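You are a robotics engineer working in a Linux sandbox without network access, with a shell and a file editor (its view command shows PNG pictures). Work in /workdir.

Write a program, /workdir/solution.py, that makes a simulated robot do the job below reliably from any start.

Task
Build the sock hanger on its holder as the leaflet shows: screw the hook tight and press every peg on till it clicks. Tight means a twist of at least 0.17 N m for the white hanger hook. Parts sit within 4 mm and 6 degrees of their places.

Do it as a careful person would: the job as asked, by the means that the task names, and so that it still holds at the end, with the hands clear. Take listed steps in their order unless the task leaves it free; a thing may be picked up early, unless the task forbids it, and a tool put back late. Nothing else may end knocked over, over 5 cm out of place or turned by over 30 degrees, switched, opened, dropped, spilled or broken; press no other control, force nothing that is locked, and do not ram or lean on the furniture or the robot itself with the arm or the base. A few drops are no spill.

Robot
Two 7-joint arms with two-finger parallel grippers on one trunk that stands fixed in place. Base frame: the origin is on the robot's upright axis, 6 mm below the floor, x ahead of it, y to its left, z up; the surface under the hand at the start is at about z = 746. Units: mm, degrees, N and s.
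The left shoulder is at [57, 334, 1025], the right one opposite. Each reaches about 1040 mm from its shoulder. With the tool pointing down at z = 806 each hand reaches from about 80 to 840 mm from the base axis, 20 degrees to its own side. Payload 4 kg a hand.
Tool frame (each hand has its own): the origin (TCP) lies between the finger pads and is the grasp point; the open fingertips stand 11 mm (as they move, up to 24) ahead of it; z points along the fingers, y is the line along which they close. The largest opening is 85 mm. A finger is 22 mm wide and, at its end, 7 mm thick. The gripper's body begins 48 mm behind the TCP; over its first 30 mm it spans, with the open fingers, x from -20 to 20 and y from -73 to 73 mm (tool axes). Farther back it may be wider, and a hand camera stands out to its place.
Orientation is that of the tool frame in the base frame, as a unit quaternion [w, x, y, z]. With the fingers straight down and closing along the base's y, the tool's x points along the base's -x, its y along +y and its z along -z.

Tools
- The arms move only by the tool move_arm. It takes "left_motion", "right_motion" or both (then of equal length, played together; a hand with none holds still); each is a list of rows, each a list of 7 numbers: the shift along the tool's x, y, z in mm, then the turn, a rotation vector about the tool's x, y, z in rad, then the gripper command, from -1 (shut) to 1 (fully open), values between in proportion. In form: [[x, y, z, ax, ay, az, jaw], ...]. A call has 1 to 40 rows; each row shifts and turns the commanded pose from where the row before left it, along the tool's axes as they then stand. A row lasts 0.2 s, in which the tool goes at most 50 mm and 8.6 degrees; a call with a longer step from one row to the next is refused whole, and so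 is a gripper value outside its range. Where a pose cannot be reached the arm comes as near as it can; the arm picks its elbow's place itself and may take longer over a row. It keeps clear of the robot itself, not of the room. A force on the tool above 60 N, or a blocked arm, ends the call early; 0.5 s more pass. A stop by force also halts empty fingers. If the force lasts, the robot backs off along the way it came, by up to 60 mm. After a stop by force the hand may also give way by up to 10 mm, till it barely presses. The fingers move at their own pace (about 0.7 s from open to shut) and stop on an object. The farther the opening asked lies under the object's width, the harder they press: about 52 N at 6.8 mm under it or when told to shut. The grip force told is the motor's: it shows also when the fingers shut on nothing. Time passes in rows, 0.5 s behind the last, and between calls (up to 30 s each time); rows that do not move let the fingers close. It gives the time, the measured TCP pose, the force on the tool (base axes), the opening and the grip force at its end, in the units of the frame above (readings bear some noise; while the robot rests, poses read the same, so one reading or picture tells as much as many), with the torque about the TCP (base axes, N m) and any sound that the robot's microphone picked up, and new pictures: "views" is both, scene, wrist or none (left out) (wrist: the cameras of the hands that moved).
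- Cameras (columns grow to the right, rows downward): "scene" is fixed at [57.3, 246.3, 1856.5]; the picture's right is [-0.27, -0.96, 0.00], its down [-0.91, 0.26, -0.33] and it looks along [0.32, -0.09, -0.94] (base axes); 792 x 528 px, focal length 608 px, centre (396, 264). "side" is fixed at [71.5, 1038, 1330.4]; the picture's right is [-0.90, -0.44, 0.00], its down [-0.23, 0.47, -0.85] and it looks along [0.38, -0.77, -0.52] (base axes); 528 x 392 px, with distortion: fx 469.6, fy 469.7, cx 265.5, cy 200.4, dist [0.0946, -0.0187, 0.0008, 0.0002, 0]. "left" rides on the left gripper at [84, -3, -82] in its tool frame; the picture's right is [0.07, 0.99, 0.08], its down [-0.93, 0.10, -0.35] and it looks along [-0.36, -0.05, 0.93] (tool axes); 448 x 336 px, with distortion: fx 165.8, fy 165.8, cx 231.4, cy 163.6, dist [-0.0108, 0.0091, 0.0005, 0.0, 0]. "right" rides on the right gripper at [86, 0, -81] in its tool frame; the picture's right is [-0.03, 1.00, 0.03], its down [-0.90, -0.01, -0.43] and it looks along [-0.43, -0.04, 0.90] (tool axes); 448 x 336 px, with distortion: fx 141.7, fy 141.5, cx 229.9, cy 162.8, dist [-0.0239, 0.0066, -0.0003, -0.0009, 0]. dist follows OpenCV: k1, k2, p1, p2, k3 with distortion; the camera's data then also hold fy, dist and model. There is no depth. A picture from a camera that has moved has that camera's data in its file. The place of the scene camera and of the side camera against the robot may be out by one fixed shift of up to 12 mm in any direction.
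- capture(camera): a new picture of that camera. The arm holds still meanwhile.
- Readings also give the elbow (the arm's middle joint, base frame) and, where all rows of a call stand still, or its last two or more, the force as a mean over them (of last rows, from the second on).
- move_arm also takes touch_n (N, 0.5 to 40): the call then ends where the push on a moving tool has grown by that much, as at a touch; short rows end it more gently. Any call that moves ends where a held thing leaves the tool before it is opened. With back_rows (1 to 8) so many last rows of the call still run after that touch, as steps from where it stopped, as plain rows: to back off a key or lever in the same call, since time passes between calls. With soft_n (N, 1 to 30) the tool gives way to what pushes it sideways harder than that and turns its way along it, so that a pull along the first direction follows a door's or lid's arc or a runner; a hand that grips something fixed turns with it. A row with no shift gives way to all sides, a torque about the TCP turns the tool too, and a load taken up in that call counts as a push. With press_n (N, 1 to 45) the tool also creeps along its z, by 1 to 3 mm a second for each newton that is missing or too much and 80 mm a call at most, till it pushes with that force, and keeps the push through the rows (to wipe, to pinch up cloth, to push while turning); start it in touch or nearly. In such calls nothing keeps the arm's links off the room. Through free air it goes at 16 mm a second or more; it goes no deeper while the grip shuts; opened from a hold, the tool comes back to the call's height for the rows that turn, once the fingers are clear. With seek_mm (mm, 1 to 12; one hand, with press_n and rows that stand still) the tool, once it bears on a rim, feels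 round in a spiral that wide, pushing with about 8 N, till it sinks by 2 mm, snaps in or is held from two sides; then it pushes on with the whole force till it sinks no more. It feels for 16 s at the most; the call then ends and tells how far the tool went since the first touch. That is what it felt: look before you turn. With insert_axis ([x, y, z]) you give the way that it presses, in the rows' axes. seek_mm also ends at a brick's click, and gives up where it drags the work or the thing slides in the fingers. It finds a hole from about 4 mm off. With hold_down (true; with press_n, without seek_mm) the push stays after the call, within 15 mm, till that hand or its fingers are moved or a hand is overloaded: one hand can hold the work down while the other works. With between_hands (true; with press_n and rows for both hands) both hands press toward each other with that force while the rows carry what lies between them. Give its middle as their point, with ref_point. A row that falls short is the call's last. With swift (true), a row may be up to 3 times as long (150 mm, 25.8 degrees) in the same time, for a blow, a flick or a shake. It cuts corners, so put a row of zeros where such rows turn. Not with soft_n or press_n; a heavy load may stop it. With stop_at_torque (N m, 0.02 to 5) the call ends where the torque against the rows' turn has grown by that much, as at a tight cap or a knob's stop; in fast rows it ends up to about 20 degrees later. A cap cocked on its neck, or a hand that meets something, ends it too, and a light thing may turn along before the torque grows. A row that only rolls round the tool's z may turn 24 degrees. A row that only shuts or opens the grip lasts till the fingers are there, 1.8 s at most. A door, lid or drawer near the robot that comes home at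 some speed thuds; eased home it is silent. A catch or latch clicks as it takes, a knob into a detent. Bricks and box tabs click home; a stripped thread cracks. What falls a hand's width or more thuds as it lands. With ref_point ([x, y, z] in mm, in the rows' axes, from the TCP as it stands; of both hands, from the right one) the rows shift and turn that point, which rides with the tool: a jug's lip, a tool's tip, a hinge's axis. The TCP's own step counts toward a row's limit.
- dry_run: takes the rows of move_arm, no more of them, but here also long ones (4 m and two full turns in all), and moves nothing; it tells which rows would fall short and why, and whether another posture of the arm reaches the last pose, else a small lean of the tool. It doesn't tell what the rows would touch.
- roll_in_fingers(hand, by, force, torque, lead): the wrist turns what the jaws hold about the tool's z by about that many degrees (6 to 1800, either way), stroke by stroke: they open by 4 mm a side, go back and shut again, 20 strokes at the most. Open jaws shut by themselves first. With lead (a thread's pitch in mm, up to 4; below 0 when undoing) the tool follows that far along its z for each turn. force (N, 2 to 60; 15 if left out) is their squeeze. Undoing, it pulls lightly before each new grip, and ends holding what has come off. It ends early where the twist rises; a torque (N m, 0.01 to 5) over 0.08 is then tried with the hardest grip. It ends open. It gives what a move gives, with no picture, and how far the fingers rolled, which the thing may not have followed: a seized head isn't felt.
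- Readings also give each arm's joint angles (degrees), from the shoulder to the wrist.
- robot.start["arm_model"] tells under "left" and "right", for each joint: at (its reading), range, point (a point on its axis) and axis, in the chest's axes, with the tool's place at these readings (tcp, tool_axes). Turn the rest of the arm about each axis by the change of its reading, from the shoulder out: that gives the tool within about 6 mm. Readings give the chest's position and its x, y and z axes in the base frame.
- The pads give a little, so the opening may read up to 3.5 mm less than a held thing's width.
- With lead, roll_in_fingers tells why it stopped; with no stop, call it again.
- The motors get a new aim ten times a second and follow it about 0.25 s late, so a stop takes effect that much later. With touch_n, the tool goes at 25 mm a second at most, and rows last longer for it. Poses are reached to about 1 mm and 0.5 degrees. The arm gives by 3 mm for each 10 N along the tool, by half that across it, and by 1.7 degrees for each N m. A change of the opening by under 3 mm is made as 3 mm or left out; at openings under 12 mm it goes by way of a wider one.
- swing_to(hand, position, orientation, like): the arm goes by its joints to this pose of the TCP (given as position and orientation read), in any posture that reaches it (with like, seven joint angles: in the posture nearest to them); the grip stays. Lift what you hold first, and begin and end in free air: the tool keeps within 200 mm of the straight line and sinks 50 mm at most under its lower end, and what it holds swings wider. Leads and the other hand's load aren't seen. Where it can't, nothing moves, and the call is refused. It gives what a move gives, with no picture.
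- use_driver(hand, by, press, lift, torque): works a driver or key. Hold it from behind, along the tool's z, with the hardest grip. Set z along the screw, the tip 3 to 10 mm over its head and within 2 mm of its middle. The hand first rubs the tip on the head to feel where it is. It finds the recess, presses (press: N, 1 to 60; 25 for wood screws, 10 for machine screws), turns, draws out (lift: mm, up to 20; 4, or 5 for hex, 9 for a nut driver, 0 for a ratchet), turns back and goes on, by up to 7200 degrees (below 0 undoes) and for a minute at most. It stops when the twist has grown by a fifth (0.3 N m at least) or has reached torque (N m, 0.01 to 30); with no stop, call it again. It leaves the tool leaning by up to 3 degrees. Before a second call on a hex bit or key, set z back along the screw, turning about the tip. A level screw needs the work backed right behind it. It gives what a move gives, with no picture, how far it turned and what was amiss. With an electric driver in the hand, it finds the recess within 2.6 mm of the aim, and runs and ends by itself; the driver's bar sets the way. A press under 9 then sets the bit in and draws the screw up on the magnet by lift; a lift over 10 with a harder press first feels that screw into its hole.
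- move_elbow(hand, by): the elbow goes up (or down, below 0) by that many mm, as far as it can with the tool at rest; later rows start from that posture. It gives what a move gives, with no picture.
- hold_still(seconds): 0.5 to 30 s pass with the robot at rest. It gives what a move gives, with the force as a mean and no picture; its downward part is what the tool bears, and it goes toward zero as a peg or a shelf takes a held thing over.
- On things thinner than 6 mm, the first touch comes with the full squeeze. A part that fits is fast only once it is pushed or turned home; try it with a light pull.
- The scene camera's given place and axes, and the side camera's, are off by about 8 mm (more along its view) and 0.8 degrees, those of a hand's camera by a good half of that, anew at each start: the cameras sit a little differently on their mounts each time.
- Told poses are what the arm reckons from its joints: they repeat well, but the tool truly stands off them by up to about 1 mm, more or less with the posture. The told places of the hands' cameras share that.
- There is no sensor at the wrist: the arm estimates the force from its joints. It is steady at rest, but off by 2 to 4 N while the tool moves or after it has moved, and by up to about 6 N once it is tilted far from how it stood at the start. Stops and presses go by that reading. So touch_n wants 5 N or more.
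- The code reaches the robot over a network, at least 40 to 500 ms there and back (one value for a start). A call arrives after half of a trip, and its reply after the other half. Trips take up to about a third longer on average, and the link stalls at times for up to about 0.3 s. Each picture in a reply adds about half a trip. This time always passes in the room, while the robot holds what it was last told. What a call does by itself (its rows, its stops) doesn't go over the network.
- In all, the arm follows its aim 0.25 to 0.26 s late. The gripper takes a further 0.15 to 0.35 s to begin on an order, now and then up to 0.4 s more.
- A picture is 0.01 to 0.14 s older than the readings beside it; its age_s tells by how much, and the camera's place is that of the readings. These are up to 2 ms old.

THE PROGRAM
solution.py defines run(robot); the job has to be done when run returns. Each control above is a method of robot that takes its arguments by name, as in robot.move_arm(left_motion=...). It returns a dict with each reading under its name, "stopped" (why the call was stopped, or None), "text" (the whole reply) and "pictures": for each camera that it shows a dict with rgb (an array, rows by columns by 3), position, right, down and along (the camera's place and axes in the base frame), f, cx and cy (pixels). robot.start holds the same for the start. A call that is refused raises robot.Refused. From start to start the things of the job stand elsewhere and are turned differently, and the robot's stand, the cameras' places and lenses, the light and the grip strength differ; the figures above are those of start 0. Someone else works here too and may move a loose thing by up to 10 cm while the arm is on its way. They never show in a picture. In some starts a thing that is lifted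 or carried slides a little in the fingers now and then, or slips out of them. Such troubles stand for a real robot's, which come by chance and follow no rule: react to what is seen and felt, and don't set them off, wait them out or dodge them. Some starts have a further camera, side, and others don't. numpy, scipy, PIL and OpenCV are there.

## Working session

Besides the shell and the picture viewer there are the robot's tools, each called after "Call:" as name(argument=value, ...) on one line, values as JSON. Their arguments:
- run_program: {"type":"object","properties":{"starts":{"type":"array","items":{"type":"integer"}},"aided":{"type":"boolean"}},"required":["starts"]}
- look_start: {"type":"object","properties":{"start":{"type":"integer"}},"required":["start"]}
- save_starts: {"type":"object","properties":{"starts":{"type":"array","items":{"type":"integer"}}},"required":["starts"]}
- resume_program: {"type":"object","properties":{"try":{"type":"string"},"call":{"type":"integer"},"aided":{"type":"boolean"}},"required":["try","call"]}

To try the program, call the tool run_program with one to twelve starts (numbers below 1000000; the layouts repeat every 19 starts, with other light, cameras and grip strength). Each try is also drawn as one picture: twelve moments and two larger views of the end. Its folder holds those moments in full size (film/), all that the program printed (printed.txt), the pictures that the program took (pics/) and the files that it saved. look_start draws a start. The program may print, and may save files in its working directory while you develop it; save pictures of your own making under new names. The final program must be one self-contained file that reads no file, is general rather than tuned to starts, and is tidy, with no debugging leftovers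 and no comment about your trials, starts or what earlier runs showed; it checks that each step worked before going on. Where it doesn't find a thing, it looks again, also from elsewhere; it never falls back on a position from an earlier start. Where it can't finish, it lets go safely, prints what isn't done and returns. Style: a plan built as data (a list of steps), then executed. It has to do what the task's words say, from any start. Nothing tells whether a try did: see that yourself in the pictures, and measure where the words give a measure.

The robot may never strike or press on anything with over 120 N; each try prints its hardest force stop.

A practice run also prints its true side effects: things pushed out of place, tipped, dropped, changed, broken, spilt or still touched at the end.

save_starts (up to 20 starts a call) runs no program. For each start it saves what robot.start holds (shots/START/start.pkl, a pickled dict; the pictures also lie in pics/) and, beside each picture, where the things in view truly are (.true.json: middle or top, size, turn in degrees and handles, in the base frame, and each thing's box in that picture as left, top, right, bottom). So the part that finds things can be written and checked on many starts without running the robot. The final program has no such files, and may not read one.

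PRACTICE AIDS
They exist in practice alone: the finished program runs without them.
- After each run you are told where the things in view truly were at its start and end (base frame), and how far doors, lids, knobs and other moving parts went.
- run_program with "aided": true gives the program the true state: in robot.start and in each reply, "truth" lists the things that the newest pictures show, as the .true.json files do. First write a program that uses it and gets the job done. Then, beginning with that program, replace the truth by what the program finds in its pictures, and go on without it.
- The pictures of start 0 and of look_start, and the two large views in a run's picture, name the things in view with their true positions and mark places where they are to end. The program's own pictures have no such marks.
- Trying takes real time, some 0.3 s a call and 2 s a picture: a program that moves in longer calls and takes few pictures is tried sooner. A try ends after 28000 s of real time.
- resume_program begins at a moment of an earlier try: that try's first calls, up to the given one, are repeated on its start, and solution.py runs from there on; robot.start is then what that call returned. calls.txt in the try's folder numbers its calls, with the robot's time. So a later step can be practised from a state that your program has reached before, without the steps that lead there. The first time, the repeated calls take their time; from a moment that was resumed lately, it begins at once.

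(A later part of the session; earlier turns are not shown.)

```bash
cd /workdir && wc -l src/*.py && cat src/10_geom.py src/25_shapes.py src/70_rig.py
```

```text
   85 src/10_geom.py
   95 src/20_kin.py
  182 src/25_shapes.py
  115 src/30_pic.py
  146 src/40_fit.py
   90 src/50_holder.py
   61 src/55_leaflet.py
   77 src/60_find.py
   80 src/65_bench.py
  102 src/70_rig.py
  130 src/75_move.py
   87 src/80_plan.py
  190 src/85_work.py
  151 src/90_job.py
 1591 total
import itertools
from collections import Counter, namedtuple
from functools import cached_property, lru_cache

import cv2
import numpy as np
from scipy import ndimage
from scipy.optimize import least_squares, linear_sum_assignment
from scipy.spatial import ConvexHull, cKDTree
from scipy.spatial.transform import Rotation

HANDS = ("left", "right")
X, Y, Z = np.eye(3)


class Trouble(Exception):
    """A step did not work out; the message says what was seen or felt."""


# ---------------------------------------------------------------- frames (4 x 4, mm, degrees)

def unit(v):
    return np.asarray(v, float) / np.maximum(np.linalg.norm(v, axis=-1, keepdims=True), 1e-12)


def frame(at=(0, 0, 0), axes=np.eye(3)):
    pose = np.eye(4)
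    pose[:3, :3], pose[:3, 3] = axes, at
    return pose


def shift(x=0.0, y=0.0, z=0.0):
    return frame((x, y, z))


def turn(vector):
    return frame(axes=cv2.Rodrigues(np.radians(np.asarray(vector, float)))[0])


def nudge(six):
    return shift(*six[:3]) @ turn(six[3:])


def inverse(pose):
    return frame(-pose[:3, :3].T @ pose[:3, 3], pose[:3, :3].T)


def apply(pose, points):
    return np.asarray(points, float) @ pose[:3, :3].T + pose[:3, 3]


def turn_of(pose):
    return Rotation.from_matrix(pose[:3, :3]).as_rotvec(degrees=True)


def heading(v):
    return np.degrees(np.arctan2(v[1], v[0]))


def wrap(angle, period=360.0):
    return (angle + period / 2) % period - period / 2


def angle_between(a, b):
    return np.degrees(np.arccos(np.clip(unit(a) @ unit(b), -1, 1)))


def apart(a, b):
    """Distance and angle between two poses."""
    return np.linalg.norm(a[:3, 3] - b[:3, 3]), np.linalg.norm(turn_of(inverse(a) @ b))


def between(a, b, share):
    pose = a @ turn(share * turn_of(inverse(a) @ b))
    pose[:3, 3] = a[:3, 3] + share * (b[:3, 3] - a[:3, 3])
    return pose


def upright(at, yaw):
    return shift(*at) @ turn(yaw * Z)


FINGERS_DOWN = turn(180 * X)


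# ---------------------------------------------------------------- shapes, as unions of convex solids

def box(x0, x1, y0, y1, z0, z1):
    return np.array(list(itertools.product((x0, x1), (y0, y1), (z0, z1))), float)


def circle(radius, z, count=16, x=0.0):
    angles = np.arange(count) * 2 * np.pi / count
    return np.c_[x + radius * np.cos(angles), radius * np.sin(angles), np.full(count, z)]


def drum(radius, z0, z1, count=16, x=0.0):
    return np.vstack([circle(radius, z0, count, x), circle(radius, z1, count, x)])


def placed(pose, solids):
    return [apply(pose, solid) for solid in solids]


def thinned(points, cell):
    return points[np.unique(np.round(points / cell).astype(int), axis=0, return_index=True)[1]]


def scattered(points, count):
    """Some of the points that lie far apart, beginning with the first."""
    chosen = [points[0]]
    while len(chosen) < count:
        chosen.append(points[cKDTree(chosen).query(points)[0].argmax()])
    return np.array(chosen)


class Shape:
    def __init__(self, solids, scale=1.0, grain=3.0):
        self.solids, self.grain = [scale * solid for solid in solids], grain
        self.corners = np.vstack(self.solids)
        self.middle = (self.corners.min(0) + self.corners.max(0)) / 2
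        self.radius = np.linalg.norm(self.corners - self.middle, axis=1).max()

    @cached_property
    def planes(self):
        return [np.unique(ConvexHull(solid).equations.round(5), axis=0) for solid in self.solids]

    def distance(self, points):
        """About how far each point lies outside the shape."""
        return np.min([(points @ planes[:, :3].T + planes[:, 3]).max(1) for planes in self.planes], 0)

    @cached_property
    def skin(self):
        points = [self.corners]
        for solid in self.solids:
            for a, b, c in solid[ConvexHull(solid).simplices]:
                u, v = np.meshgrid(*(np.linspace(0, 1, int(np.linalg.norm(end - a) / self.grain) + 2) for end in (b, c)))
                points.append((a + u[..., None] * (b - a) + v[..., None] * (c - a))[u + v <= 1])
        return thinned(np.vstack(points), self.grain)

    @cached_property
    def bulk(self):
        ranges = (np.arange(low + 0.5, high, self.grain / 2) for low, high in zip(self.corners.min(0), self.corners.max(0)))
        grid = np.stack(np.meshgrid(*ranges), -1).reshape(-1, 3)
        return grid[self.distance(grid) < 0]

    @cached_property
    def core(self):
        """Points well inside and far apart, the first in the thickest place."""
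        depth = -self.distance(self.bulk)
        return scattered(np.vstack([self.bulk[depth.argmax()], self.bulk[depth > min(0.2 * depth.max(), 2.5) + 0.1]]), 20)

    @cached_property
    def rests(self):
        """Poses in which the shape may lie on the plane z = 0."""
        faces, centre = ConvexHull(self.corners).equations, self.bulk.mean(0)
        around = np.vstack([circle(1, 0, 4), -Z, circle(1, 0, 12)])
        depths, downs = -(faces[:, :3] @ centre + faces[:, 3]), []
        for way in np.roll(around, np.ptp(self.corners, axis=0).argmax() + 1, axis=1):
            face = faces[(faces[:, :3] @ way / depths).argmax(), :3]
            if all(angle_between(face, down) > 20 for down in downs):
                downs.append(face)
        poses = [turn(unit(np.cross(down + 1e-4 * Y, -Z)) * angle_between(down, -Z)) for down in downs]
        return [shift(z=-apply(pose, self.corners)[:, 2].min()) @ pose for pose in poses]


def finger_tip(gap):
    """How far the fingertips stand ahead of the TCP."""
    return np.sqrt(57.5 ** 2 - (gap / 2 - 5.7) ** 2) - 33


@lru_cache(maxsize=None)
def gripper(gap):
    tip, pad = finger_tip(gap), gap / 2
    knuckle = box(-14, 14, pad, pad + 32, tip - 56, tip - 47)
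    finger = [box(-11, 11, pad, pad + 8, tip - 38, tip),
              np.vstack([box(-11, 11, pad, pad + 14, tip - 38, tip - 20), knuckle]),
              np.vstack([knuckle, box(-20, 20, pad, pad + 14, tip - 50, tip - 39), box(-20, 20, 6, 64 + gap / 9, -92, -60)])]
    return Shape(finger + [solid * [1, -1, 1] for solid in finger]
                 + [drum(41, -150, -63, 12), box(62, 106, -24, 24, -122, -72), drum(47, -330, -150, 12),
                    box(0, 82, -47, 47, -205, -145)], grain=10)


class Kit:
    """The hanger's parts and its holder at the size seen. The holder's origin is the middle of the hub's top."""

    HUB_RADIUS, BASE_RADIUS, BASE_TOP, TABLE = 41.0, 133.0, -106.8, -117.2
    PINS, RING_HEIGHT, RING_RADIUS, WIRE = (78.3, 124.8), 79.8, 26.5, 4.3

    def __init__(self, scale):
        self.scale = scale
        self.stand = Shape([drum(self.BASE_RADIUS, self.TABLE, self.BASE_TOP, 72), drum(22, self.BASE_TOP, -25)]
                           + [apply(turn(60 * k * Z), drum(5.1, self.BASE_TOP, -23.3, x=120.3)) for k in range(6)], scale, 4)
        self.hub = Shape([drum(self.HUB_RADIUS, -25, 0, 48), drum(7.3, 0, 16)], scale)
        self.arm = Shape([box(0, 7.9, -7.2, 7.2, 0, 22), box(7.9, 134.8, -4, 4, 0, 12.5),
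                          np.vstack([box(7.9, 24, -4, 4, 0, 22), box(48, 49, -4, 4, 0, 12.5)])]
                         + [drum(2.6, 12.5, 21.1, 12, x) for x in self.PINS], scale)
        wings = [np.vstack([box(7.5, 10.5, -17.8, -6.8, -35, -34.7), box(0, 5.6, -17.8, -6.8, -62.1, -62)]) * [side, 1, 1]
                 for side in (1, -1)]
        self.peg = Shape([np.vstack([drum(6.5, -15.3, -1.3, 20), circle(5.2, 0, 20)]), box(-2.6, 2.6, -13.7, 0, -8, -2.9),
                          box(-1.8, 1.8, -13.7, -10.9, -62, -8),
                          np.vstack([box(-5.6, 5.6, -17.8, -6.8, -62.1, -62), box(-3, 3, -17.8, -6.8, -89, -88)])]
                         + wings, scale)
        self.hook = Shape([drum(37, 0, 3.1, 36), np.vstack([drum(14.3, 3.1, 19, 20), circle(5.8, 25, 20)])]
                          + self._wire(), scale)
        self.rack = Shape([box(-73.3, 73.3, -47, 47, 0, 23)], scale, 5)
        self.hub_face = scale * self._hub_face()

    def _wire(self):
        angles = np.radians(np.linspace(-119, 101, 12))
        ring = self.RING_RADIUS * np.c_[np.sin(angles), 0 * angles, np.cos(angles)] + self.RING_HEIGHT * Z
        line = np.vstack([24 * Z, 45.7 * Z, ring])
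        section = circle(self.WIRE, 0, 10)
        loops = [point + section[:, :1] * np.cross(Y, way) + section[:, 1:2] * Y
                 for point, way in zip(line, unit(np.gradient(line, axis=0)))]
        return [np.vstack(pair) for pair in zip(loops, loops[1:])]

    def _hub_face(self):
        mouth = np.arcsin(4.7 / self.HUB_RADIUS)
        rim = np.linspace(mouth, np.pi / 3 - mouth, 9)
        slot = [(27, -4.7, 0), (27, -7.8, 0), (18, -7.8, 0), (18, 7.8, 0), (27, 7.8, 0), (27, 4.7, 0)]
        sixth = np.vstack([slot, self.HUB_RADIUS * np.c_[np.cos(rim), np.sin(rim), 0 * rim]])
        return np.vstack([apply(turn(60 * k * Z), sixth) for k in range(6)])

    def arm_seat(self, slot):
        """An arm's place against the hub."""
        return turn(60 * slot * Z) @ shift(18.6 * self.scale, 0, -22.3 * self.scale)

    def rack_places(self):
        """For each hole of a rack, the two ways in which a peg may stand there."""
        return [[upright(self.scale * np.array([x, y, 92.5]), yaw) @ shift(y=12.3 * self.scale) for yaw in (0, 180)]
                for x in (-53, 0, 53) for y in (-26.5, 26.5)]

    def peg_seat(self, pin):
        """A peg's place against its arm."""
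        return shift(self.PINS[pin] * self.scale, 0, 27.8 * self.scale)


class Seat:
    """A part's place on the thing that takes it."""

    def __init__(self, parent, offset):
        self.parent, self.offset = parent, offset

    @property
    def pose(self):
        return self.parent.pose @ self.offset


class Thing:
    """A shape of some colour at a pose; `seat` is where on the hanger it has been fitted."""

    def __init__(self, name, shape, colour, pose):
        self.name, self.shape, self.colour, self.pose, self.seat = name, shape, colour, pose, None

    @property
    def solids(self):
        return placed(self.pose, self.shape.solids)

    @property
    def middle(self):
        return apply(self.pose, self.shape.middle)



    def overlaps(self, other):
        return any(a.shape.distance(apply(inverse(a.pose) @ b.pose, b.shape.core)).min() < 0 for a, b in ((self, other), (other, self)))
# ---------------------------------------------------------------- the robot

OPEN, SHUT = 85.0, 0.0
SIDE = {"left": 1.0, "right": -1.0}
OTHER = {"left": "right", "right": "left"}


class Rig:
    """The robot's controls in terms of poses. `aim` follows each hand's commanded pose."""

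    def __init__(self, robot):
        self.robot, self.now = robot, dict(robot.start)
        chest = frame(self.now["chest position"], np.array(self.now["chest axes"]).T)
        self.arms = {hand: Kinematics(self.now["arm_model"][hand], chest) for hand in HANDS}
        self.aim = {hand: self.pose(hand) for hand in HANDS}
        self.opening = {hand: OPEN for hand in HANDS}
        self.mounts = {hand: [] for hand in HANDS}
        self.fix = {camera: np.eye(4) for camera in HANDS + ("scene", "side")}
        self.sounds = []

    def pose(self, hand):
        w, *xyz = self.now[hand + "_orientation"]
        return frame(self.now[hand + "_position"], Rotation.from_quat([*xyz, w]).as_matrix())

    def joints(self, hand):
        return np.array(self.now[hand + "_joint angles"], float)

    def gap(self, hand):
        return float(np.clip(self.now[hand + "_finger_gap"], SHUT, OPEN))

    def twist(self, hand):
        return self.now[hand + "_ft_torque"][2]

    def mount(self, hand):
        """The told place of the hand's camera in the tool's frame."""
        mean = np.mean(self.mounts[hand], 0)
        left, _, right = np.linalg.svd(mean[:3, :3])
        return frame(mean[:3, 3], left @ right)

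    def body(self, camera):
        """Solids of the robot that may stand in a camera's view."""
        solids = []
        for hand in HANDS:
            parts = gripper(round(self.gap(hand))).solids
            solids += placed(self.pose(hand), parts[:7] if hand == camera else parts)
            if hand != camera:
                joints = self.arms[hand].forward(self.joints(hand)[None])[1][0, [0, 1, 3, 5]]
                for a, b in zip(joints, joints[1:]):
                    solids += [box(-45, 45, -45, 45, -45, 45) + point for point in np.linspace(a, b, 6)]
        return solids

    def shot(self, camera, picture):
        shot = Shot(picture, camera, self.fix[camera])
        shot.robot = self.body(camera)
        if camera in HANDS:
            self.mounts[camera].append(inverse(self.pose(camera)) @ shot.told)
            shot.tool = shot.told @ inverse(self.mount(camera))
        return shot

    def capture(self, camera):
        return self.shot(camera, self.robot.capture(camera=camera)["pictures"][camera])

    def _note(self, reply):
        self.now.update(reply)
        self.sounds += [line.lower() for line in reply["text"].splitlines() if line.startswith("heard")]

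    def rows(self, hand, poses, step=48.0, angle=8.4):
        jaw, rows = self.opening[hand] / OPEN * 2 - 1, []
        for a, b in zip([self.aim[hand]] + poses, poses):
            count = max(1, int(np.ceil(np.max(np.divide(apart(a, b), (step, angle))))))
            stops = [between(a, b, share) for share in np.linspace(0, 1, count + 1)]
            for move in (inverse(p) @ q for p, q in zip(stops, stops[1:])):
                rows.append([*move[:3, 3].tolist(), *np.radians(turn_of(move)).tolist(), jaw])
        return rows

    def move(self, hand, poses, step=48.0, angle=8.4, rest=0, **options):
        """Go through the poses in straight lines; tells why the robot stopped, if it did."""
        rows = self.rows(hand, poses + poses[-1:] * rest, step, angle)
        for first in range(0, len(rows), 40):
            self._note(self.robot.move_arm(**{hand + "_motion": rows[first:first + 40]}, **options))
            if self.now["stopped"]:
                break
        reached = self.pose(hand)
        astray = self.now["stopped"] or options or max(apart(reached, poses[-1])) > 1.5
        self.aim[hand] = reached if astray else between(poses[-1], reached, 0.3)
        return self.now["stopped"]

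    def stay(self, hand, rows=1, **options):
        return self.move(hand, [self.aim[hand]], rest=rows - 1, **options)

    def grip(self, hand, opening):
        self.opening[hand] = float(opening)
        return self.stay(hand)

    def swing(self, hand, pose, posture):
        x, y, z, w = Rotation.from_matrix(pose[:3, :3]).as_quat().tolist()
        self._note(self.robot.swing_to(hand=hand, position=pose[:3, 3].tolist(), orientation=[w, x, y, z],
                                       like=posture.tolist()))
        self.aim[hand] = self.pose(hand)
        return self.now["stopped"]
```

```bash
cd /workdir && cat src/75_move.py src/80_plan.py
```

```text
# ---------------------------------------------------------------- moving clear of everything

AMPLE = 25.0


class Space:
    """What a hand has to keep clear of: clouds of points, the table, and the table's two ends."""

    def __init__(self, clouds, table, ends):
        self.clouds, self.table, self.ends = clouds, table, ends
        self.lows, self.highs = (np.array([pick(cloud, 0) for cloud in clouds]) for pick in (np.min, np.max))

    def room(self, shape, pose, above=1.0):
        """The gap round a shape at a pose, up to AMPLE; it has to stay `above` the table."""
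        corners = apply(pose, shape.corners)
        low, high = corners.min(0), corners.max(0)
        if low[2] < self.table + above or low[1] < self.ends[0] or high[1] > self.ends[1]:
            return -AMPLE
        near = np.flatnonzero(((self.highs > low - AMPLE) & (self.lows < high + AMPLE)).all(1))
        points = apply(inverse(pose), np.vstack([self.clouds[i] for i in near] + [np.empty((0, 3))]))
        points = points[((points > shape.corners.min(0) - AMPLE) & (points < shape.corners.max(0) + AMPLE)).all(1)]
        return min(shape.distance(points).min(), AMPLE) if len(points) else AMPLE


class Mover:
    """Takes the hands from place to place. `loads` holds, for each hand, a thing and its pose in the tool."""

    def __init__(self, rig, bench):
        self.rig, self.bench = rig, bench
        self.loads, self.parked = {}, set()
        self.ends = min(-490, bench.hub.pose[1, 3] - 600), max(490, bench.hub.pose[1, 3] + 750)
        rig.arms["right"].rightmost = self.ends[0] + 55

    def space(self, *without, beside=None):
        clouds = [apply(thing.pose, thing.shape.skin) for thing in self.bench.things if thing not in without]
        if beside:
            clouds.append(apply(self.rig.pose(OTHER[beside]), gripper(round(self.rig.gap(OTHER[beside]))).skin))
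        return Space(clouds, self.bench.table, self.ends)

    def _is_free(self, hand, space, postures):
        """Whether the hand, its load and its elbow stay clear while the joints go from posture to posture."""
        path = np.vstack([np.linspace(a, b, int(np.abs((b - a) * [3, 3, 3, 3, 2, 2, 1]).max() / 8) + 2)
                          for a, b in zip(postures, postures[1:])])
        poses, joints, _ = self.rig.arms[hand].forward(path)
        if joints[1:, 3:, 1].min() < min(space.ends[0] + 45, joints[0, 3:, 1].min()):
            return False
        shapes = [(gripper(round(self.rig.gap(hand))), np.eye(4))]
        if hand in self.loads:
            shapes.append((self.loads[hand][0].shape, self.loads[hand][1]))
        for shape, offset in shapes:
            least = min(AMPLE, *(space.room(shape, pose @ offset) for pose in poses[[0, -1]])) - 3
            if any(space.room(shape, pose @ offset, 12) < least for pose in poses[1:-1]):
                return False
        return True

    def _routes(self, hand, goal, posture):
        """Ways to the goal, the lowest first: a pose to rise to, and the postures to swing through from there."""
        arm, here, joints = self.rig.arms[hand], self.rig.aim[hand], self.rig.joints(hand)

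        def lifted(pose, like):
            rises = [shift(z=rise) @ pose for rise in np.arange(35, self.bench.table + 470 - pose[2, 3], 35)]
            return [(pose, like)] + [(up, q) for up in rises if (q := arm.nearest(up, like)) is not None]

        pairs = sorted(itertools.product(lifted(here, joints), lifted(goal, posture)),
                       key=lambda pair: sum(pose[2, 3] ** 2 for pose, _ in pair))
        for (up, first), (_, last) in pairs:
            yield up, [first, last]
        high = arm.best([self.parking(hand)])[0]
        for (up, first), (_, last) in pairs:
            yield up, [first, np.r_[high[:6], (first[6] + last[6]) / 2], last]

    def _legs(self, hand, first, last):
        """Postures that split a swing into legs that are nearly straight."""
        places = self.rig.arms[hand].forward(np.linspace(first, last, 13))[0][:, :3, 3]
        bulge = np.linalg.norm(places - np.linspace(places[0], places[-1], 13), axis=1).max()
        if bulge < 140 and places[:, 2].min() > places[[0, -1], 2].min() - 30:
            return [last]
        return self._legs(hand, first, (first + last) / 2) + self._legs(hand, (first + last) / 2, last)

    def travel(self, hand, goal, posture):
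        rig, arm = self.rig, self.rig.arms[hand]
        self.parked.discard(hand)
        space = self.space(*self.loads.get(hand, ())[:1], beside=hand)
        route = next((route for route in self._routes(hand, goal, posture) if self._is_free(hand, space, route[1])), None)
        if route is None:
            raise Trouble(f"no free way for the {hand} hand")
        up, postures = route
        if apart(up, rig.aim[hand])[0] > 1:
            self.line(hand, up)
        for leg in [leg for pair in zip(postures, postures[1:]) for leg in self._legs(hand, *pair)]:
            pose = goal if leg is posture else arm.forward(leg[None])[0][0]
            if stopped := rig.swing(hand, pose, leg):
                raise Trouble(f"the {hand} hand was stopped: {stopped}")
        if max(apart(rig.aim[hand], goal)) > 2:
            self.line(hand, goal, rest=1)

    def approach(self, hand, *poses):
        """Travel to the first pose, in a posture that suits the others too."""
        self.travel(hand, poses[0], self.rig.arms[hand].best(poses)[0])

    def line(self, hand, *poses, **options):
        if stopped := self.rig.move(hand, list(poses), **options):
            raise Trouble(f"the {hand} hand was stopped: {stopped}")
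        if max(apart(self.rig.pose(hand), poses[-1])) > 6:
            raise Trouble(f"the {hand} hand fell short of its aim")

    def parking(self, hand):
        side = SIDE[hand]
        return upright([400, side * max(400, side * self.bench.hub.pose[1, 3] + 460), self.bench.table + 400], 0) @ FINGERS_DOWN

    def park(self, hand):
        if hand not in self.parked:
            self.travel(hand, self.parking(hand), self.rig.arms[hand].best([self.parking(hand)])[0])
            self.parked.add(hand)

    def look(self, hand, target, distance, roll=0.0, lean=(0, 0, 0)):
        """A list of one picture of a place, the camera being rolled and leant about as asked; empty if out of reach."""
        arm, eye = self.rig.arms[hand], self.rig.mount(hand)[:3, 3]
        self.park(OTHER[hand])
        outward, space = unit((target - arm.shoulder) * [1, 1, 0]), self.space(beside=hand)
        for farther, extra in itertools.product((0, 50, 100), (0, 12, -12, 24, -24, 36, 48)):
            pose = turn(np.cross(Z, lean - extra * outward)) @ turn((heading(outward) + roll) * Z) @ FINGERS_DOWN
            pose[:3, 3] = target - apply(pose, eye + (distance + farther) * turn(-14 * Y)[:3, 2])
            posture, cost = arm.best([pose])
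            if cost < 1.5 and space.room(gripper(round(self.rig.gap(hand))), pose, AMPLE) >= AMPLE:
                self.travel(hand, pose, posture)
                return [self.rig.capture(hand)]
        return []




# ---------------------------------------------------------------- choosing part, hand, grasp and seat

Grasp = namedtuple("Grasp", "pose width cost")
Carry = namedtuple("Carry", "thing seat hand grasp choice")
HOVER, PLAY, BARRED = 45.0, 16.0, 100.0
LIFT = {"arm": 50.0, "hook": 50.0, "peg": 100.0}


def pinches(at, width, cost, tilts, beyond=lambda slant: 0.0):
    """Grasps that close along the y axis of `at`, with the camera on its +x side and the tips `beyond` its origin."""
    return [Grasp(at @ turn(tilt * Y) @ shift(z=finger_tip(width) - beyond(np.radians(abs(tilt)))) @ FINGERS_DOWN, width,
                  cost + (tilt / 40) ** 2 + max(tilt, 0) / 40) for tilt in tilts]


@lru_cache(maxsize=None)
def grasps(kit, name):
    """The ways to hold a part so that it can be fitted, as poses of the tool against it."""
    size, tilts, found = kit.scale, (0, -12, -24, -36, -48, -58, 12, 24, 36), []
    for side in (0, 180):
        if name == "arm":
            for x, cost in ((42, 0), (54, 0.3), (101, 2)):
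                found += pinches(upright((x * size, 0, 3), side), 8 * size, cost + (180 - side) / 200, tilts,
                                 lambda slant: -11 * np.tan(slant))
        elif name == "peg":
            found += pinches(upright((0, -3.6 * size, -7.5 * size), side), 20.2 * size, side / 900, tilts, lambda slant: 7.5 * size)
            found += pinches(upright((0, 0, -12.5 * size), side + 90), 13 * size, 1.0, (0, -12, -24, -34, 12, 24),
                             lambda slant: -11 * np.tan(slant))
        else:
            for angle in range(-84, 85, 12):
                wire = shift(z=Kit.RING_HEIGHT * size) @ turn(angle * Y) @ shift(z=Kit.RING_RADIUS * size)
                hidden = angle < -12 if side == 0 else angle > 12
                found += pinches(wire @ turn(side * Z), 2 * Kit.WIRE * size, (angle / 80) ** 2 + 3 * hidden, [0], lambda slant: 13.5)
    skin = getattr(kit, name).skin
    return [grasp for grasp in found if gripper(round(grasp.width + 4)).distance(apply(inverse(grasp.pose), skin)).min() > 0]


def strokes(name, tool):
    """The tool's poses on its way straight down to a part or a seat."""
    return [shift(z=rise) @ tool for rise in (LIFT[name], LIFT[name] / 3, 0)]


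class Planner:
    def __init__(self, mover):
        self.mover, self.arms = mover, mover.rig.arms
        self.failures = Counter()

    def costs(self, name, place, space):
        """For each grasp and hand: how awkward it is at a part or seat, and the wrist's roll there."""
        options = grasps(self.mover.bench.kit, name)
        costs, rolls = np.full((len(options), 2), BARRED), np.zeros((len(options), 2))
        for number, grasp in enumerate(options):
            path = strokes(name, place.pose @ grasp.pose)
            for side, hand in enumerate(HANDS):
                posture, cost = self.arms[hand].best(path[::2])
                costs[number, side], rolls[number, side] = min(cost + 1.5 * self.failures[place, (number, side)], BARRED), posture[6]
            if costs[number].min() < BARRED:
                room = min([space.room(gripper(round(grasp.width + PLAY)), pose) for pose in path]
                           + [space.room(gripper(round(grasp.width)), path[-1])])
                costs[number] += grasp.cost + max(0, 7 - room) / 4 + (room < 1) * BARRED / 4 + (1 + path[-1][2, 2])
        return costs, rolls

    def choose(self, things, seats):
        """The next carry, such that the other things can still reach the other seats."""
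        name, mover = things[0].name, self.mover
        picks = np.array([self.costs(name, thing, mover.space(thing)) for thing in things])[:, None]
        puts = np.array([self.costs(name, seat, mover.space(*[seat.parent] * (name == "peg"))) for seat in seats])[None]
        costs = (picks + puts)[:, :, 0] + np.abs(picks - puts)[:, :, 1] / 300
        costs += [0.4 * (hand in mover.parked) for hand in HANDS]
        least = costs.min((2, 3))
        pairs = [pair for pair in zip(*linear_sum_assignment(least ** 1.5)) if least[pair] < BARRED / 4]
        if not pairs:
            raise Trouble(f"no hand can take a loose {name} to a free seat")

        def carry(pair):
            number, side = map(int, np.unravel_index(costs[pair].argmin(), costs[pair].shape))
            return Carry(things[pair[0]], seats[pair[1]], HANDS[side], grasps(mover.bench.kit, name)[number], (number, side))

        def turn_in_line(pair):
            """Parts that the hanger will overhang go first, then those of the hand that is at work, the awkward ones first."""
            thing = things[pair[0]]
            reach = np.linalg.norm(apply(thing.pose, thing.shape.core)[:, :2] - mover.bench.hub.pose[:2, 3], axis=1).min()
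            return min(reach, 200) if name == "arm" else 0, carry(pair).hand in mover.parked, -least[pair]

        self.last = least[min(pairs, key=turn_in_line)], len(pairs)
        return carry(min(pairs, key=turn_in_line))
```

```bash
cd /workdir && cat src/85_work.py src/90_job.py
```

```text
# ---------------------------------------------------------------- taking, fitting and screwing

ABOVE = {"arm": 30.0, "hook": 15.0, "peg": 14.0}
TWIST, PITCH = 0.26, 3.0


class Fitter:
    """The hands' work on one part at a time."""

    def __init__(self, mover):
        self.mover, self.rig, self.bench = mover, mover.rig, mover.bench

    def confirm(self, thing, hand):
        """Measure a loose thing from just above it."""
        shot, before = self.rig.capture(hand), thing.pose
        views = self.bench.views([shot], thing)
        sureness = rating(thing, views, LYING, [6, 4, 2.5, 1.5])
        swapped = Thing(thing.name, thing.shape, thing.colour, upright(thing.middle, 180) @ shift(*-thing.middle) @ thing.pose)
        if thing.name == "arm" and (other := rating(swapped, views, LYING, [6, 4, 2.5, 1.5])) > sureness:
            thing.pose, sureness = swapped.pose, other
        changed = max(apart(before, thing.pose)) > 6
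        if sureness < (0.8 if changed else 0.5):
            self.bench.things.remove(thing)
        self.bench.forget_moved(shot, thing)
        if changed or self.bench.missing():
            raise Trouble(f"the {thing.name} or a thing near it is not where it was seen")

    def pick(self, carry):
        rig, mover, thing, hand = self.rig, self.mover, carry.thing, carry.hand
        mover.park(OTHER[hand])
        rig.grip(hand, carry.grasp.width + PLAY)
        tool = thing.pose @ carry.grasp.pose
        mover.approach(hand, shift(z=HOVER) @ tool, tool)
        self.confirm(thing, hand)
        tool = thing.pose @ carry.grasp.pose
        mover.line(hand, shift(z=HOVER - 12) @ tool, tool, step=5, rest=1, touch_n=9)
        rig.grip(hand, SHUT)
        if abs(rig.gap(hand) - carry.grasp.width) > 2.5:
            raise Trouble(f"the fingers shut to {rig.gap(hand):.1f} mm, which is not the {thing.name}'s width")
        mover.loads[hand] = thing, inverse(rig.pose(hand)) @ thing.pose
        mover.line(hand, shift(z=25) @ tool, step=7)
        mover.line(hand, shift(z=LIFT[thing.name]) @ tool, step=30)

    def sight_load(self, hand):
        """Measure how the part sits in the fingers; gives the picture."""
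        shot, (thing, held) = self.rig.capture(hand), self.mover.loads[hand]
        thing.pose = shot.tool @ held
        views = self.bench.views([shot], thing)
        thing.pose, share = refine(thing, views, [1.5, 1.5, 0.2, 0.3, 2, 0.5], [8, 5, 3, 2, 1.5], shot.tool @ shift(z=17))
        if self.rig.gap(hand) < 2:
            raise Trouble(f"the {thing.name} has left the fingers")
        if share > 0.35:
            self.mover.loads[hand] = thing, inverse(shot.tool) @ thing.pose
        return shot

    def sight_seat(self, seat, shot):
        """Where a seat lies as this picture has it."""
        bench, parent = self.bench, seat.parent
        views, reaches = bench.views([shot], parent), [5, 3, 2, 1.5]

        def place(values):
            return bench.hub.pose @ upright([*values[:2], 0], values[2]) @ inverse(bench.hub.pose) @ parent.pose

        def features(shot, pose):
            if parent is bench.hub:
                return [hub_edges(shot, pose, bench.kit)]
            return [(*outline(shot, placed(pose, parent.shape.solids)), parent.colour)]

        values, share = adjust(features, place, [1, 1, 1], views, reaches)
        return place(values) @ seat.offset if share > 0.45 else seat.pose

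    def load_pose(self, hand):
        return self.rig.pose(hand) @ self.mover.loads[hand][1]

    def tool_for(self, hand, pose):
        """The tool's pose that puts its load at a pose."""
        return pose @ inverse(self.mover.loads[hand][1])

    def bring(self, carry):
        """Take the part to just over its seat; a peg's body has to pass beside the arm."""
        hand, name, seat = carry.hand, carry.thing.name, carry.seat.pose
        self.mover.approach(hand, *strokes(name, self.tool_for(hand, seat)))
        if name == "peg":
            self.sight_load(hand)
            self.mover.line(hand, *(self.tool_for(hand, seat @ shift(0, -4, rise)) for rise in (90, 24)), step=12)
        self.mover.line(hand, self.tool_for(hand, seat @ shift(z=ABOVE[name])), step=10, rest=2)

    def seek(self, hand):
        """Feel round for the opening, pressing lightly downward."""
        self.rig.stay(hand, 5, press_n=10, seek_mm=4, insert_axis=(-self.rig.aim[hand][2, :3]).tolist())

    def lower(self, carry, seat):
        """Let the part down into its seat; tells whether it is home."""
        rig, hand, name = self.rig, carry.hand, carry.thing.name

        def rise():
            return (self.load_pose(hand) - seat)[2, 3]

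        rig.sounds.clear()
        rig.move(hand, [self.tool_for(hand, seat @ shift(z=z)) for z in (ABOVE[name] - 2, -3)], step=2, touch_n=6)
        if rise() > {"arm": 2, "hook": 4, "peg": 5}[name]:
            self.seek(hand)
        if name == "peg":
            rig.move(hand, [shift(z=-rise() - 4) @ rig.aim[hand]], step=0.6, touch_n=10)
            return any("snap" in sound or "click" in sound for sound in rig.sounds)
        return rise() < {"arm": 2, "hook": 4}[name]

    def fit(self, carry):
        hand, thing = carry.hand, carry.thing
        self.bring(carry)
        for _ in range(3):
            seat = self.sight_seat(carry.seat, self.sight_load(hand))
            if self.lower(carry, seat):
                break
            self.mover.line(hand, shift(z=ABOVE[thing.name] - (self.load_pose(hand) - seat)[2, 3]) @ self.rig.aim[hand], step=4)
            self.mover.line(hand, self.tool_for(hand, seat @ shift(z=ABOVE[thing.name])), rest=2)
        else:
            raise Trouble(f"the {thing.name} does not go home")
        self.let_go(hand)
        thing.pose = seat
        self.check(thing, carry.seat, [self.rig.capture(hand)])

    def let_go(self, hand):
        self.mover.loads.pop(hand, None)
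        self.rig.grip(hand, min(self.rig.gap(hand) + PLAY, OPEN))
        self.mover.line(hand, shift(z=HOVER) @ self.rig.aim[hand], step=15, rest=1)

    def check(self, thing, seat, shots):
        """See that a part sits in its seat."""
        thing.seat = None
        if rating(thing, self.bench.views(shots, thing), [1, 1, 1, 1, 1, 1], [5, 3, 2, 1.5]) < 0.45:
            self.bench.things.remove(thing)
            raise Trouble(f"the {thing.name} is not seen in its seat")
        off, askew = apart(thing.pose, seat.pose)
        if off > 4 or askew > (20 if thing.name == "hook" else 6):
            raise Trouble(f"the {thing.name} sits {off:.1f} mm and {askew:.0f} degrees off its seat")
        thing.seat = seat
        if thing.name == "arm":
            thing.pose = seat.pose

    def screw(self, hook):
        """Turn the hook home stroke by stroke, slowly toward the end, so that the hub does not turn along."""
        rig, mover, size = self.rig, self.mover, self.bench.kit.scale
        top = shift(z=(Kit.RING_HEIGHT + Kit.RING_RADIUS) * size + 11) @ FINGERS_DOWN
        hub = self.bench.hub.pose[:3, 3]

        def tool(angle, rise=0.0):
            return upright([*hub[:2], max(hook.pose[2, 3], hub[2]) + rise], angle) @ top

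        def ease(hand):
            """The cost of a hand's work, and the tool's yaw at which its wrist is not rolled."""
            level = heading(hub - rig.arms[hand].shoulder)
            return rig.arms[hand].best([tool(level, 35), tool(level)])[1] + 0.4 * (hand in mover.parked), level, hand

        _, level, hand = min(map(ease, HANDS))
        mover.park(OTHER[hand])
        rig.grip(hand, 30)
        firm = 0
        for _ in range(10):
            yaw = level + 35 + wrap(heading(hook.pose[:3, 0]) - level - 35, 180)
            mover.approach(hand, tool(yaw, 35), tool(yaw))
            mover.line(hand, tool(yaw), step=5, rest=1, touch_n=9)
            for _ in range(20):
                turned, twist = self.twist(hand, yaw - level + 90, hook.pose[2, 3] - hub[2] > 4.5 * size)
                yaw, hook.pose = yaw - turned, hook.pose @ upright(-turned / 360 * PITCH * Z, -turned)
                firm = (firm if turned < 12 else 0) + (twist > TWIST)
                if firm == 2 or yaw < level - 85:
                    break
            mover.line(hand, tool(yaw, 35))
            if firm == 2:
                hook.pose[2, 3] = hub[2]
                return
        raise Trouble("the hook does not come tight")

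    def twist(self, hand, angle, briskly):
        """Grip the hook, turn it and let go; tells how far it went and the twist that was let off at the end."""
        rig = self.rig
        rig.grip(hand, SHUT)
        if abs(rig.gap(hand) - 2 * Kit.WIRE * self.bench.kit.scale) > 2.5:
            raise Trouble("the fingers did not find the hook")
        start, angle = rig.pose(hand), angle if briskly else min(angle, 36)
        path = [rig.aim[hand] @ upright(part / 360 * PITCH * Z, part) for part in (angle / 3, 2 * angle / 3, angle)]
        rig.move(hand, path, angle=6 if briskly else 1, stop_at_torque=0.4 if briskly else 0.25)
        rig.stay(hand, 3)
        turned, twist = (heading((inverse(start) @ rig.pose(hand))[:3, 0]) + 20) % 360 - 20, rig.twist(hand)
        rig.grip(hand, 30)
        rig.stay(hand, 3)
        return turned, twist - rig.twist(hand)


# ---------------------------------------------------------------- the job

class Job:
    """The steps of the work. Each may be called again after trouble."""

    def __init__(self, robot):
        self.rig = Rig(robot)
        self.shots = [self.rig.shot(camera, picture) for camera, picture in robot.start["pictures"].items()]
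        self.bench = self.mover = self.planner = self.fitter = self.colours = self.carry = None
        self.holders, self.seats, self.attempt = [], {}, 0

    def find_holder(self):
        rig = self.rig
        if self.attempt:
            for hand in HANDS:
                aside = upright([330 + 60 * self.attempt, 330 * SIDE[hand], NOMINAL_TABLE + 420], 0) @ FINGERS_DOWN
                rig.swing(hand, aside, rig.arms[hand].best([aside])[0])
            self.shots = [rig.capture(shot.name) for shot in self.shots]
        self.bench = Bench(shift(*spot_holder(self.shots)), 1.0, self.shots)
        unknown = Shape([box(-280, 300, -600, 600, 0, 5)], grain=20)
        self.bench.things.append(Thing("all that may stand about", unknown, "white", self.bench.hub.pose))
        self.mover, self.shots = Mover(rig, self.bench), []

    def survey(self, hand):
        """Look at the leaflet, at the holder from all sides, which also trues the camera, and at the hand's side of the table."""
        rig, bench, look = self.rig, self.bench, self.mover.look
        hub, side, way = bench.hub.pose[:3, 3], SIDE[hand], -np.copysign(1, rig.joints(hand)[6])
        home = heading(rig.arms[hand].shoulder - hub) + 12 * self.attempt
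        shots = look(hand, apply(bench.face, [-40 * side, 140, 0]), 290, 150 * way, -35 * bench.leaflet.pose[:3, 0])
        round_hub = [shot for roll, bearing, lean in [(135, 70, 22), (45, 25, 22), (-45, -25, 22), (-135, -70, 22), (-70, 0, 0)]
                     for shot in look(hand, hub, 220, roll * way, lean * turn((home + bearing) * Z)[:3, 0])]
        pose, scale, fix, share = measure_holder(round_hub, hub)
        if share < 0.75:
            raise Trouble("the holder's outline does not fit the pictures")
        rig.fix[hand], bench.hub.pose = fix, pose
        self.holders.append((pose, scale))
        for shot in shots + round_hub:
            shot.pose = shot.told @ fix
        self.shots += shots + round_hub + self.look_over(hand)

    def look_over(self, hand):
        places = [(-60, 230), (150, 230), (150, 430), (-60, 430)]
        return [shot for x, y in places for shot in
                self.mover.look(hand, self.bench.hub.pose[:3, 3] + [x, SIDE[hand] * y, -80], 330, 50 * wrap(self.attempt, 3))]

    def read_leaflet(self):
        if self.attempt:
            self.shots += self.mover.look(HANDS[self.attempt % 2], apply(self.bench.face, [0, 100, 0]), 230, 90,
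                                          -35 * self.bench.leaflet.pose[:3, 0])
        poses, scales = zip(*self.holders)
        self.bench = Bench(between(poses[0], poses[-1], 0.5), np.mean(scales), self.shots)
        self.colours = peg_colours(self.shots, self.bench.face)
        self.bench.take_stock(self.shots)
        self.mover.bench = self.bench
        self.planner, self.fitter = Planner(self.mover), Fitter(self.mover)
        hub, kit = self.bench.hub, self.bench.kit
        self.seats["teal"] = [Seat(hub, kit.arm_seat(slot)) for slot in range(6)]
        self.seats["plastic"] = [Seat(hub, upright(8.5 * kit.scale * Z, yaw)) for yaw in range(0, 360, 20)]

    def find_parts(self):
        shots = []
        for hand in sorted(HANDS, key=self.mover.parked.__contains__):
            if self.bench.missing():
                self.rig.grip(hand, OPEN)
                shots += self.look_over(hand)
                self.bench.take_stock(shots)
        if self.bench.missing():
            raise Trouble("not found: " + ", ".join(f"{count} {name}" for name, _, count in self.bench.missing()))

    def fit(self, name, colour):
        self.find_parts()
        things = self.bench.named(name, colour)
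        free = [seat for seat in self.seats[colour] if all(thing.seat is not seat for thing in things)]
        self.carry = self.planner.choose([thing for thing in things if not thing.seat], free)
        self.fitter.pick(self.carry)
        self.fitter.fit(self.carry)
        self.carry = None

    def fit_peg(self, pin):
        self.fit("peg", self.colours[pin])

    def screw_hook(self):
        self.fitter.screw(self.bench.named("hook")[0])

    def measure_arms(self):
        """The hub has some play on the holder, so screwing may have turned it."""
        bench, hand = self.bench, min(HANDS, key=self.mover.parked.__contains__)
        self.rig.grip(hand, OPEN)
        shots = [shot for roll in (60, -60) for shot in self.mover.look(hand, bench.hub.pose[:3, 3], 270, roll)]
        arms = bench.named("arm")
        solids = [solid for arm in arms for solid in placed(arm.seat.offset, arm.shape.solids)]
        values, share = adjust(lambda shot, pose: [(*outline(shot, placed(pose, solids)), "teal")],
                               lambda values: bench.hub.pose @ upright(values[:3], values[3]), [0.5, 0.5, 0.1, 3],
                               bench.views(shots, *arms), [8, 5, 3, 2, 1.5])
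        if share < 0.5:
            raise Trouble("the arms are not seen in their places")
        bench.hub.pose = bench.hub.pose @ upright(values[:3], values[3])
        for arm in arms:
            arm.pose = arm.seat.pose
        for pin, colour in enumerate(self.colours):
            self.seats[colour] = [Seat(arm, bench.kit.peg_seat(pin)) for arm in arms]

    def withdraw(self):
        for hand in HANDS:
            self.mover.park(hand)

    def recover(self):
        """After trouble: let go of what is held and bring the hand clear."""
        carry, self.carry = self.carry, None
        if carry:
            self.planner.failures.update([(carry.thing, carry.choice), (carry.seat, carry.choice)])
            if carry.hand in self.mover.loads and carry.thing in self.bench.things:
                self.bench.things.remove(carry.thing)
            self.fitter.let_go(carry.hand)


Step = namedtuple("Step", "what do arguments", defaults=[()])
ATTEMPTS = 3

PLAN = [
    Step("find the holder", Job.find_holder),
    *(Step(f"look round with the {hand} hand", Job.survey, (hand,)) for hand in HANDS),
    Step("read the leaflet", Job.read_leaflet),
    Step("find all parts", Job.find_parts),
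    *(Step(f"fit arm {number + 1}", Job.fit, ("arm", "teal")) for number in range(6)),
    Step("set the hook on the hub", Job.fit, ("hook", "plastic")),
    Step("screw the hook tight", Job.screw_hook),
    Step("measure the arms", Job.measure_arms),
    *(Step(f"press on {ring} peg {number + 1}", Job.fit_peg, (pin,))
      for pin, ring in enumerate(("inner", "outer")) for number in range(6)),
    Step("take the hands away", Job.withdraw),
]


def run(robot):
    job = Job(robot)
    for number, step in enumerate(PLAN):
        for job.attempt in range(ATTEMPTS):
            try:
                print("STEP", step.what)
                step.do(job, *step.arguments)
                break
            except (Trouble, robot.Refused) as trouble:
                print(f"TROUBLE {step.what}: {trouble}")
                job.recover()
        else:
            print("Not done: " + "; ".join(step.what for step in PLAN[number:]))
            job.withdraw()
            return
```

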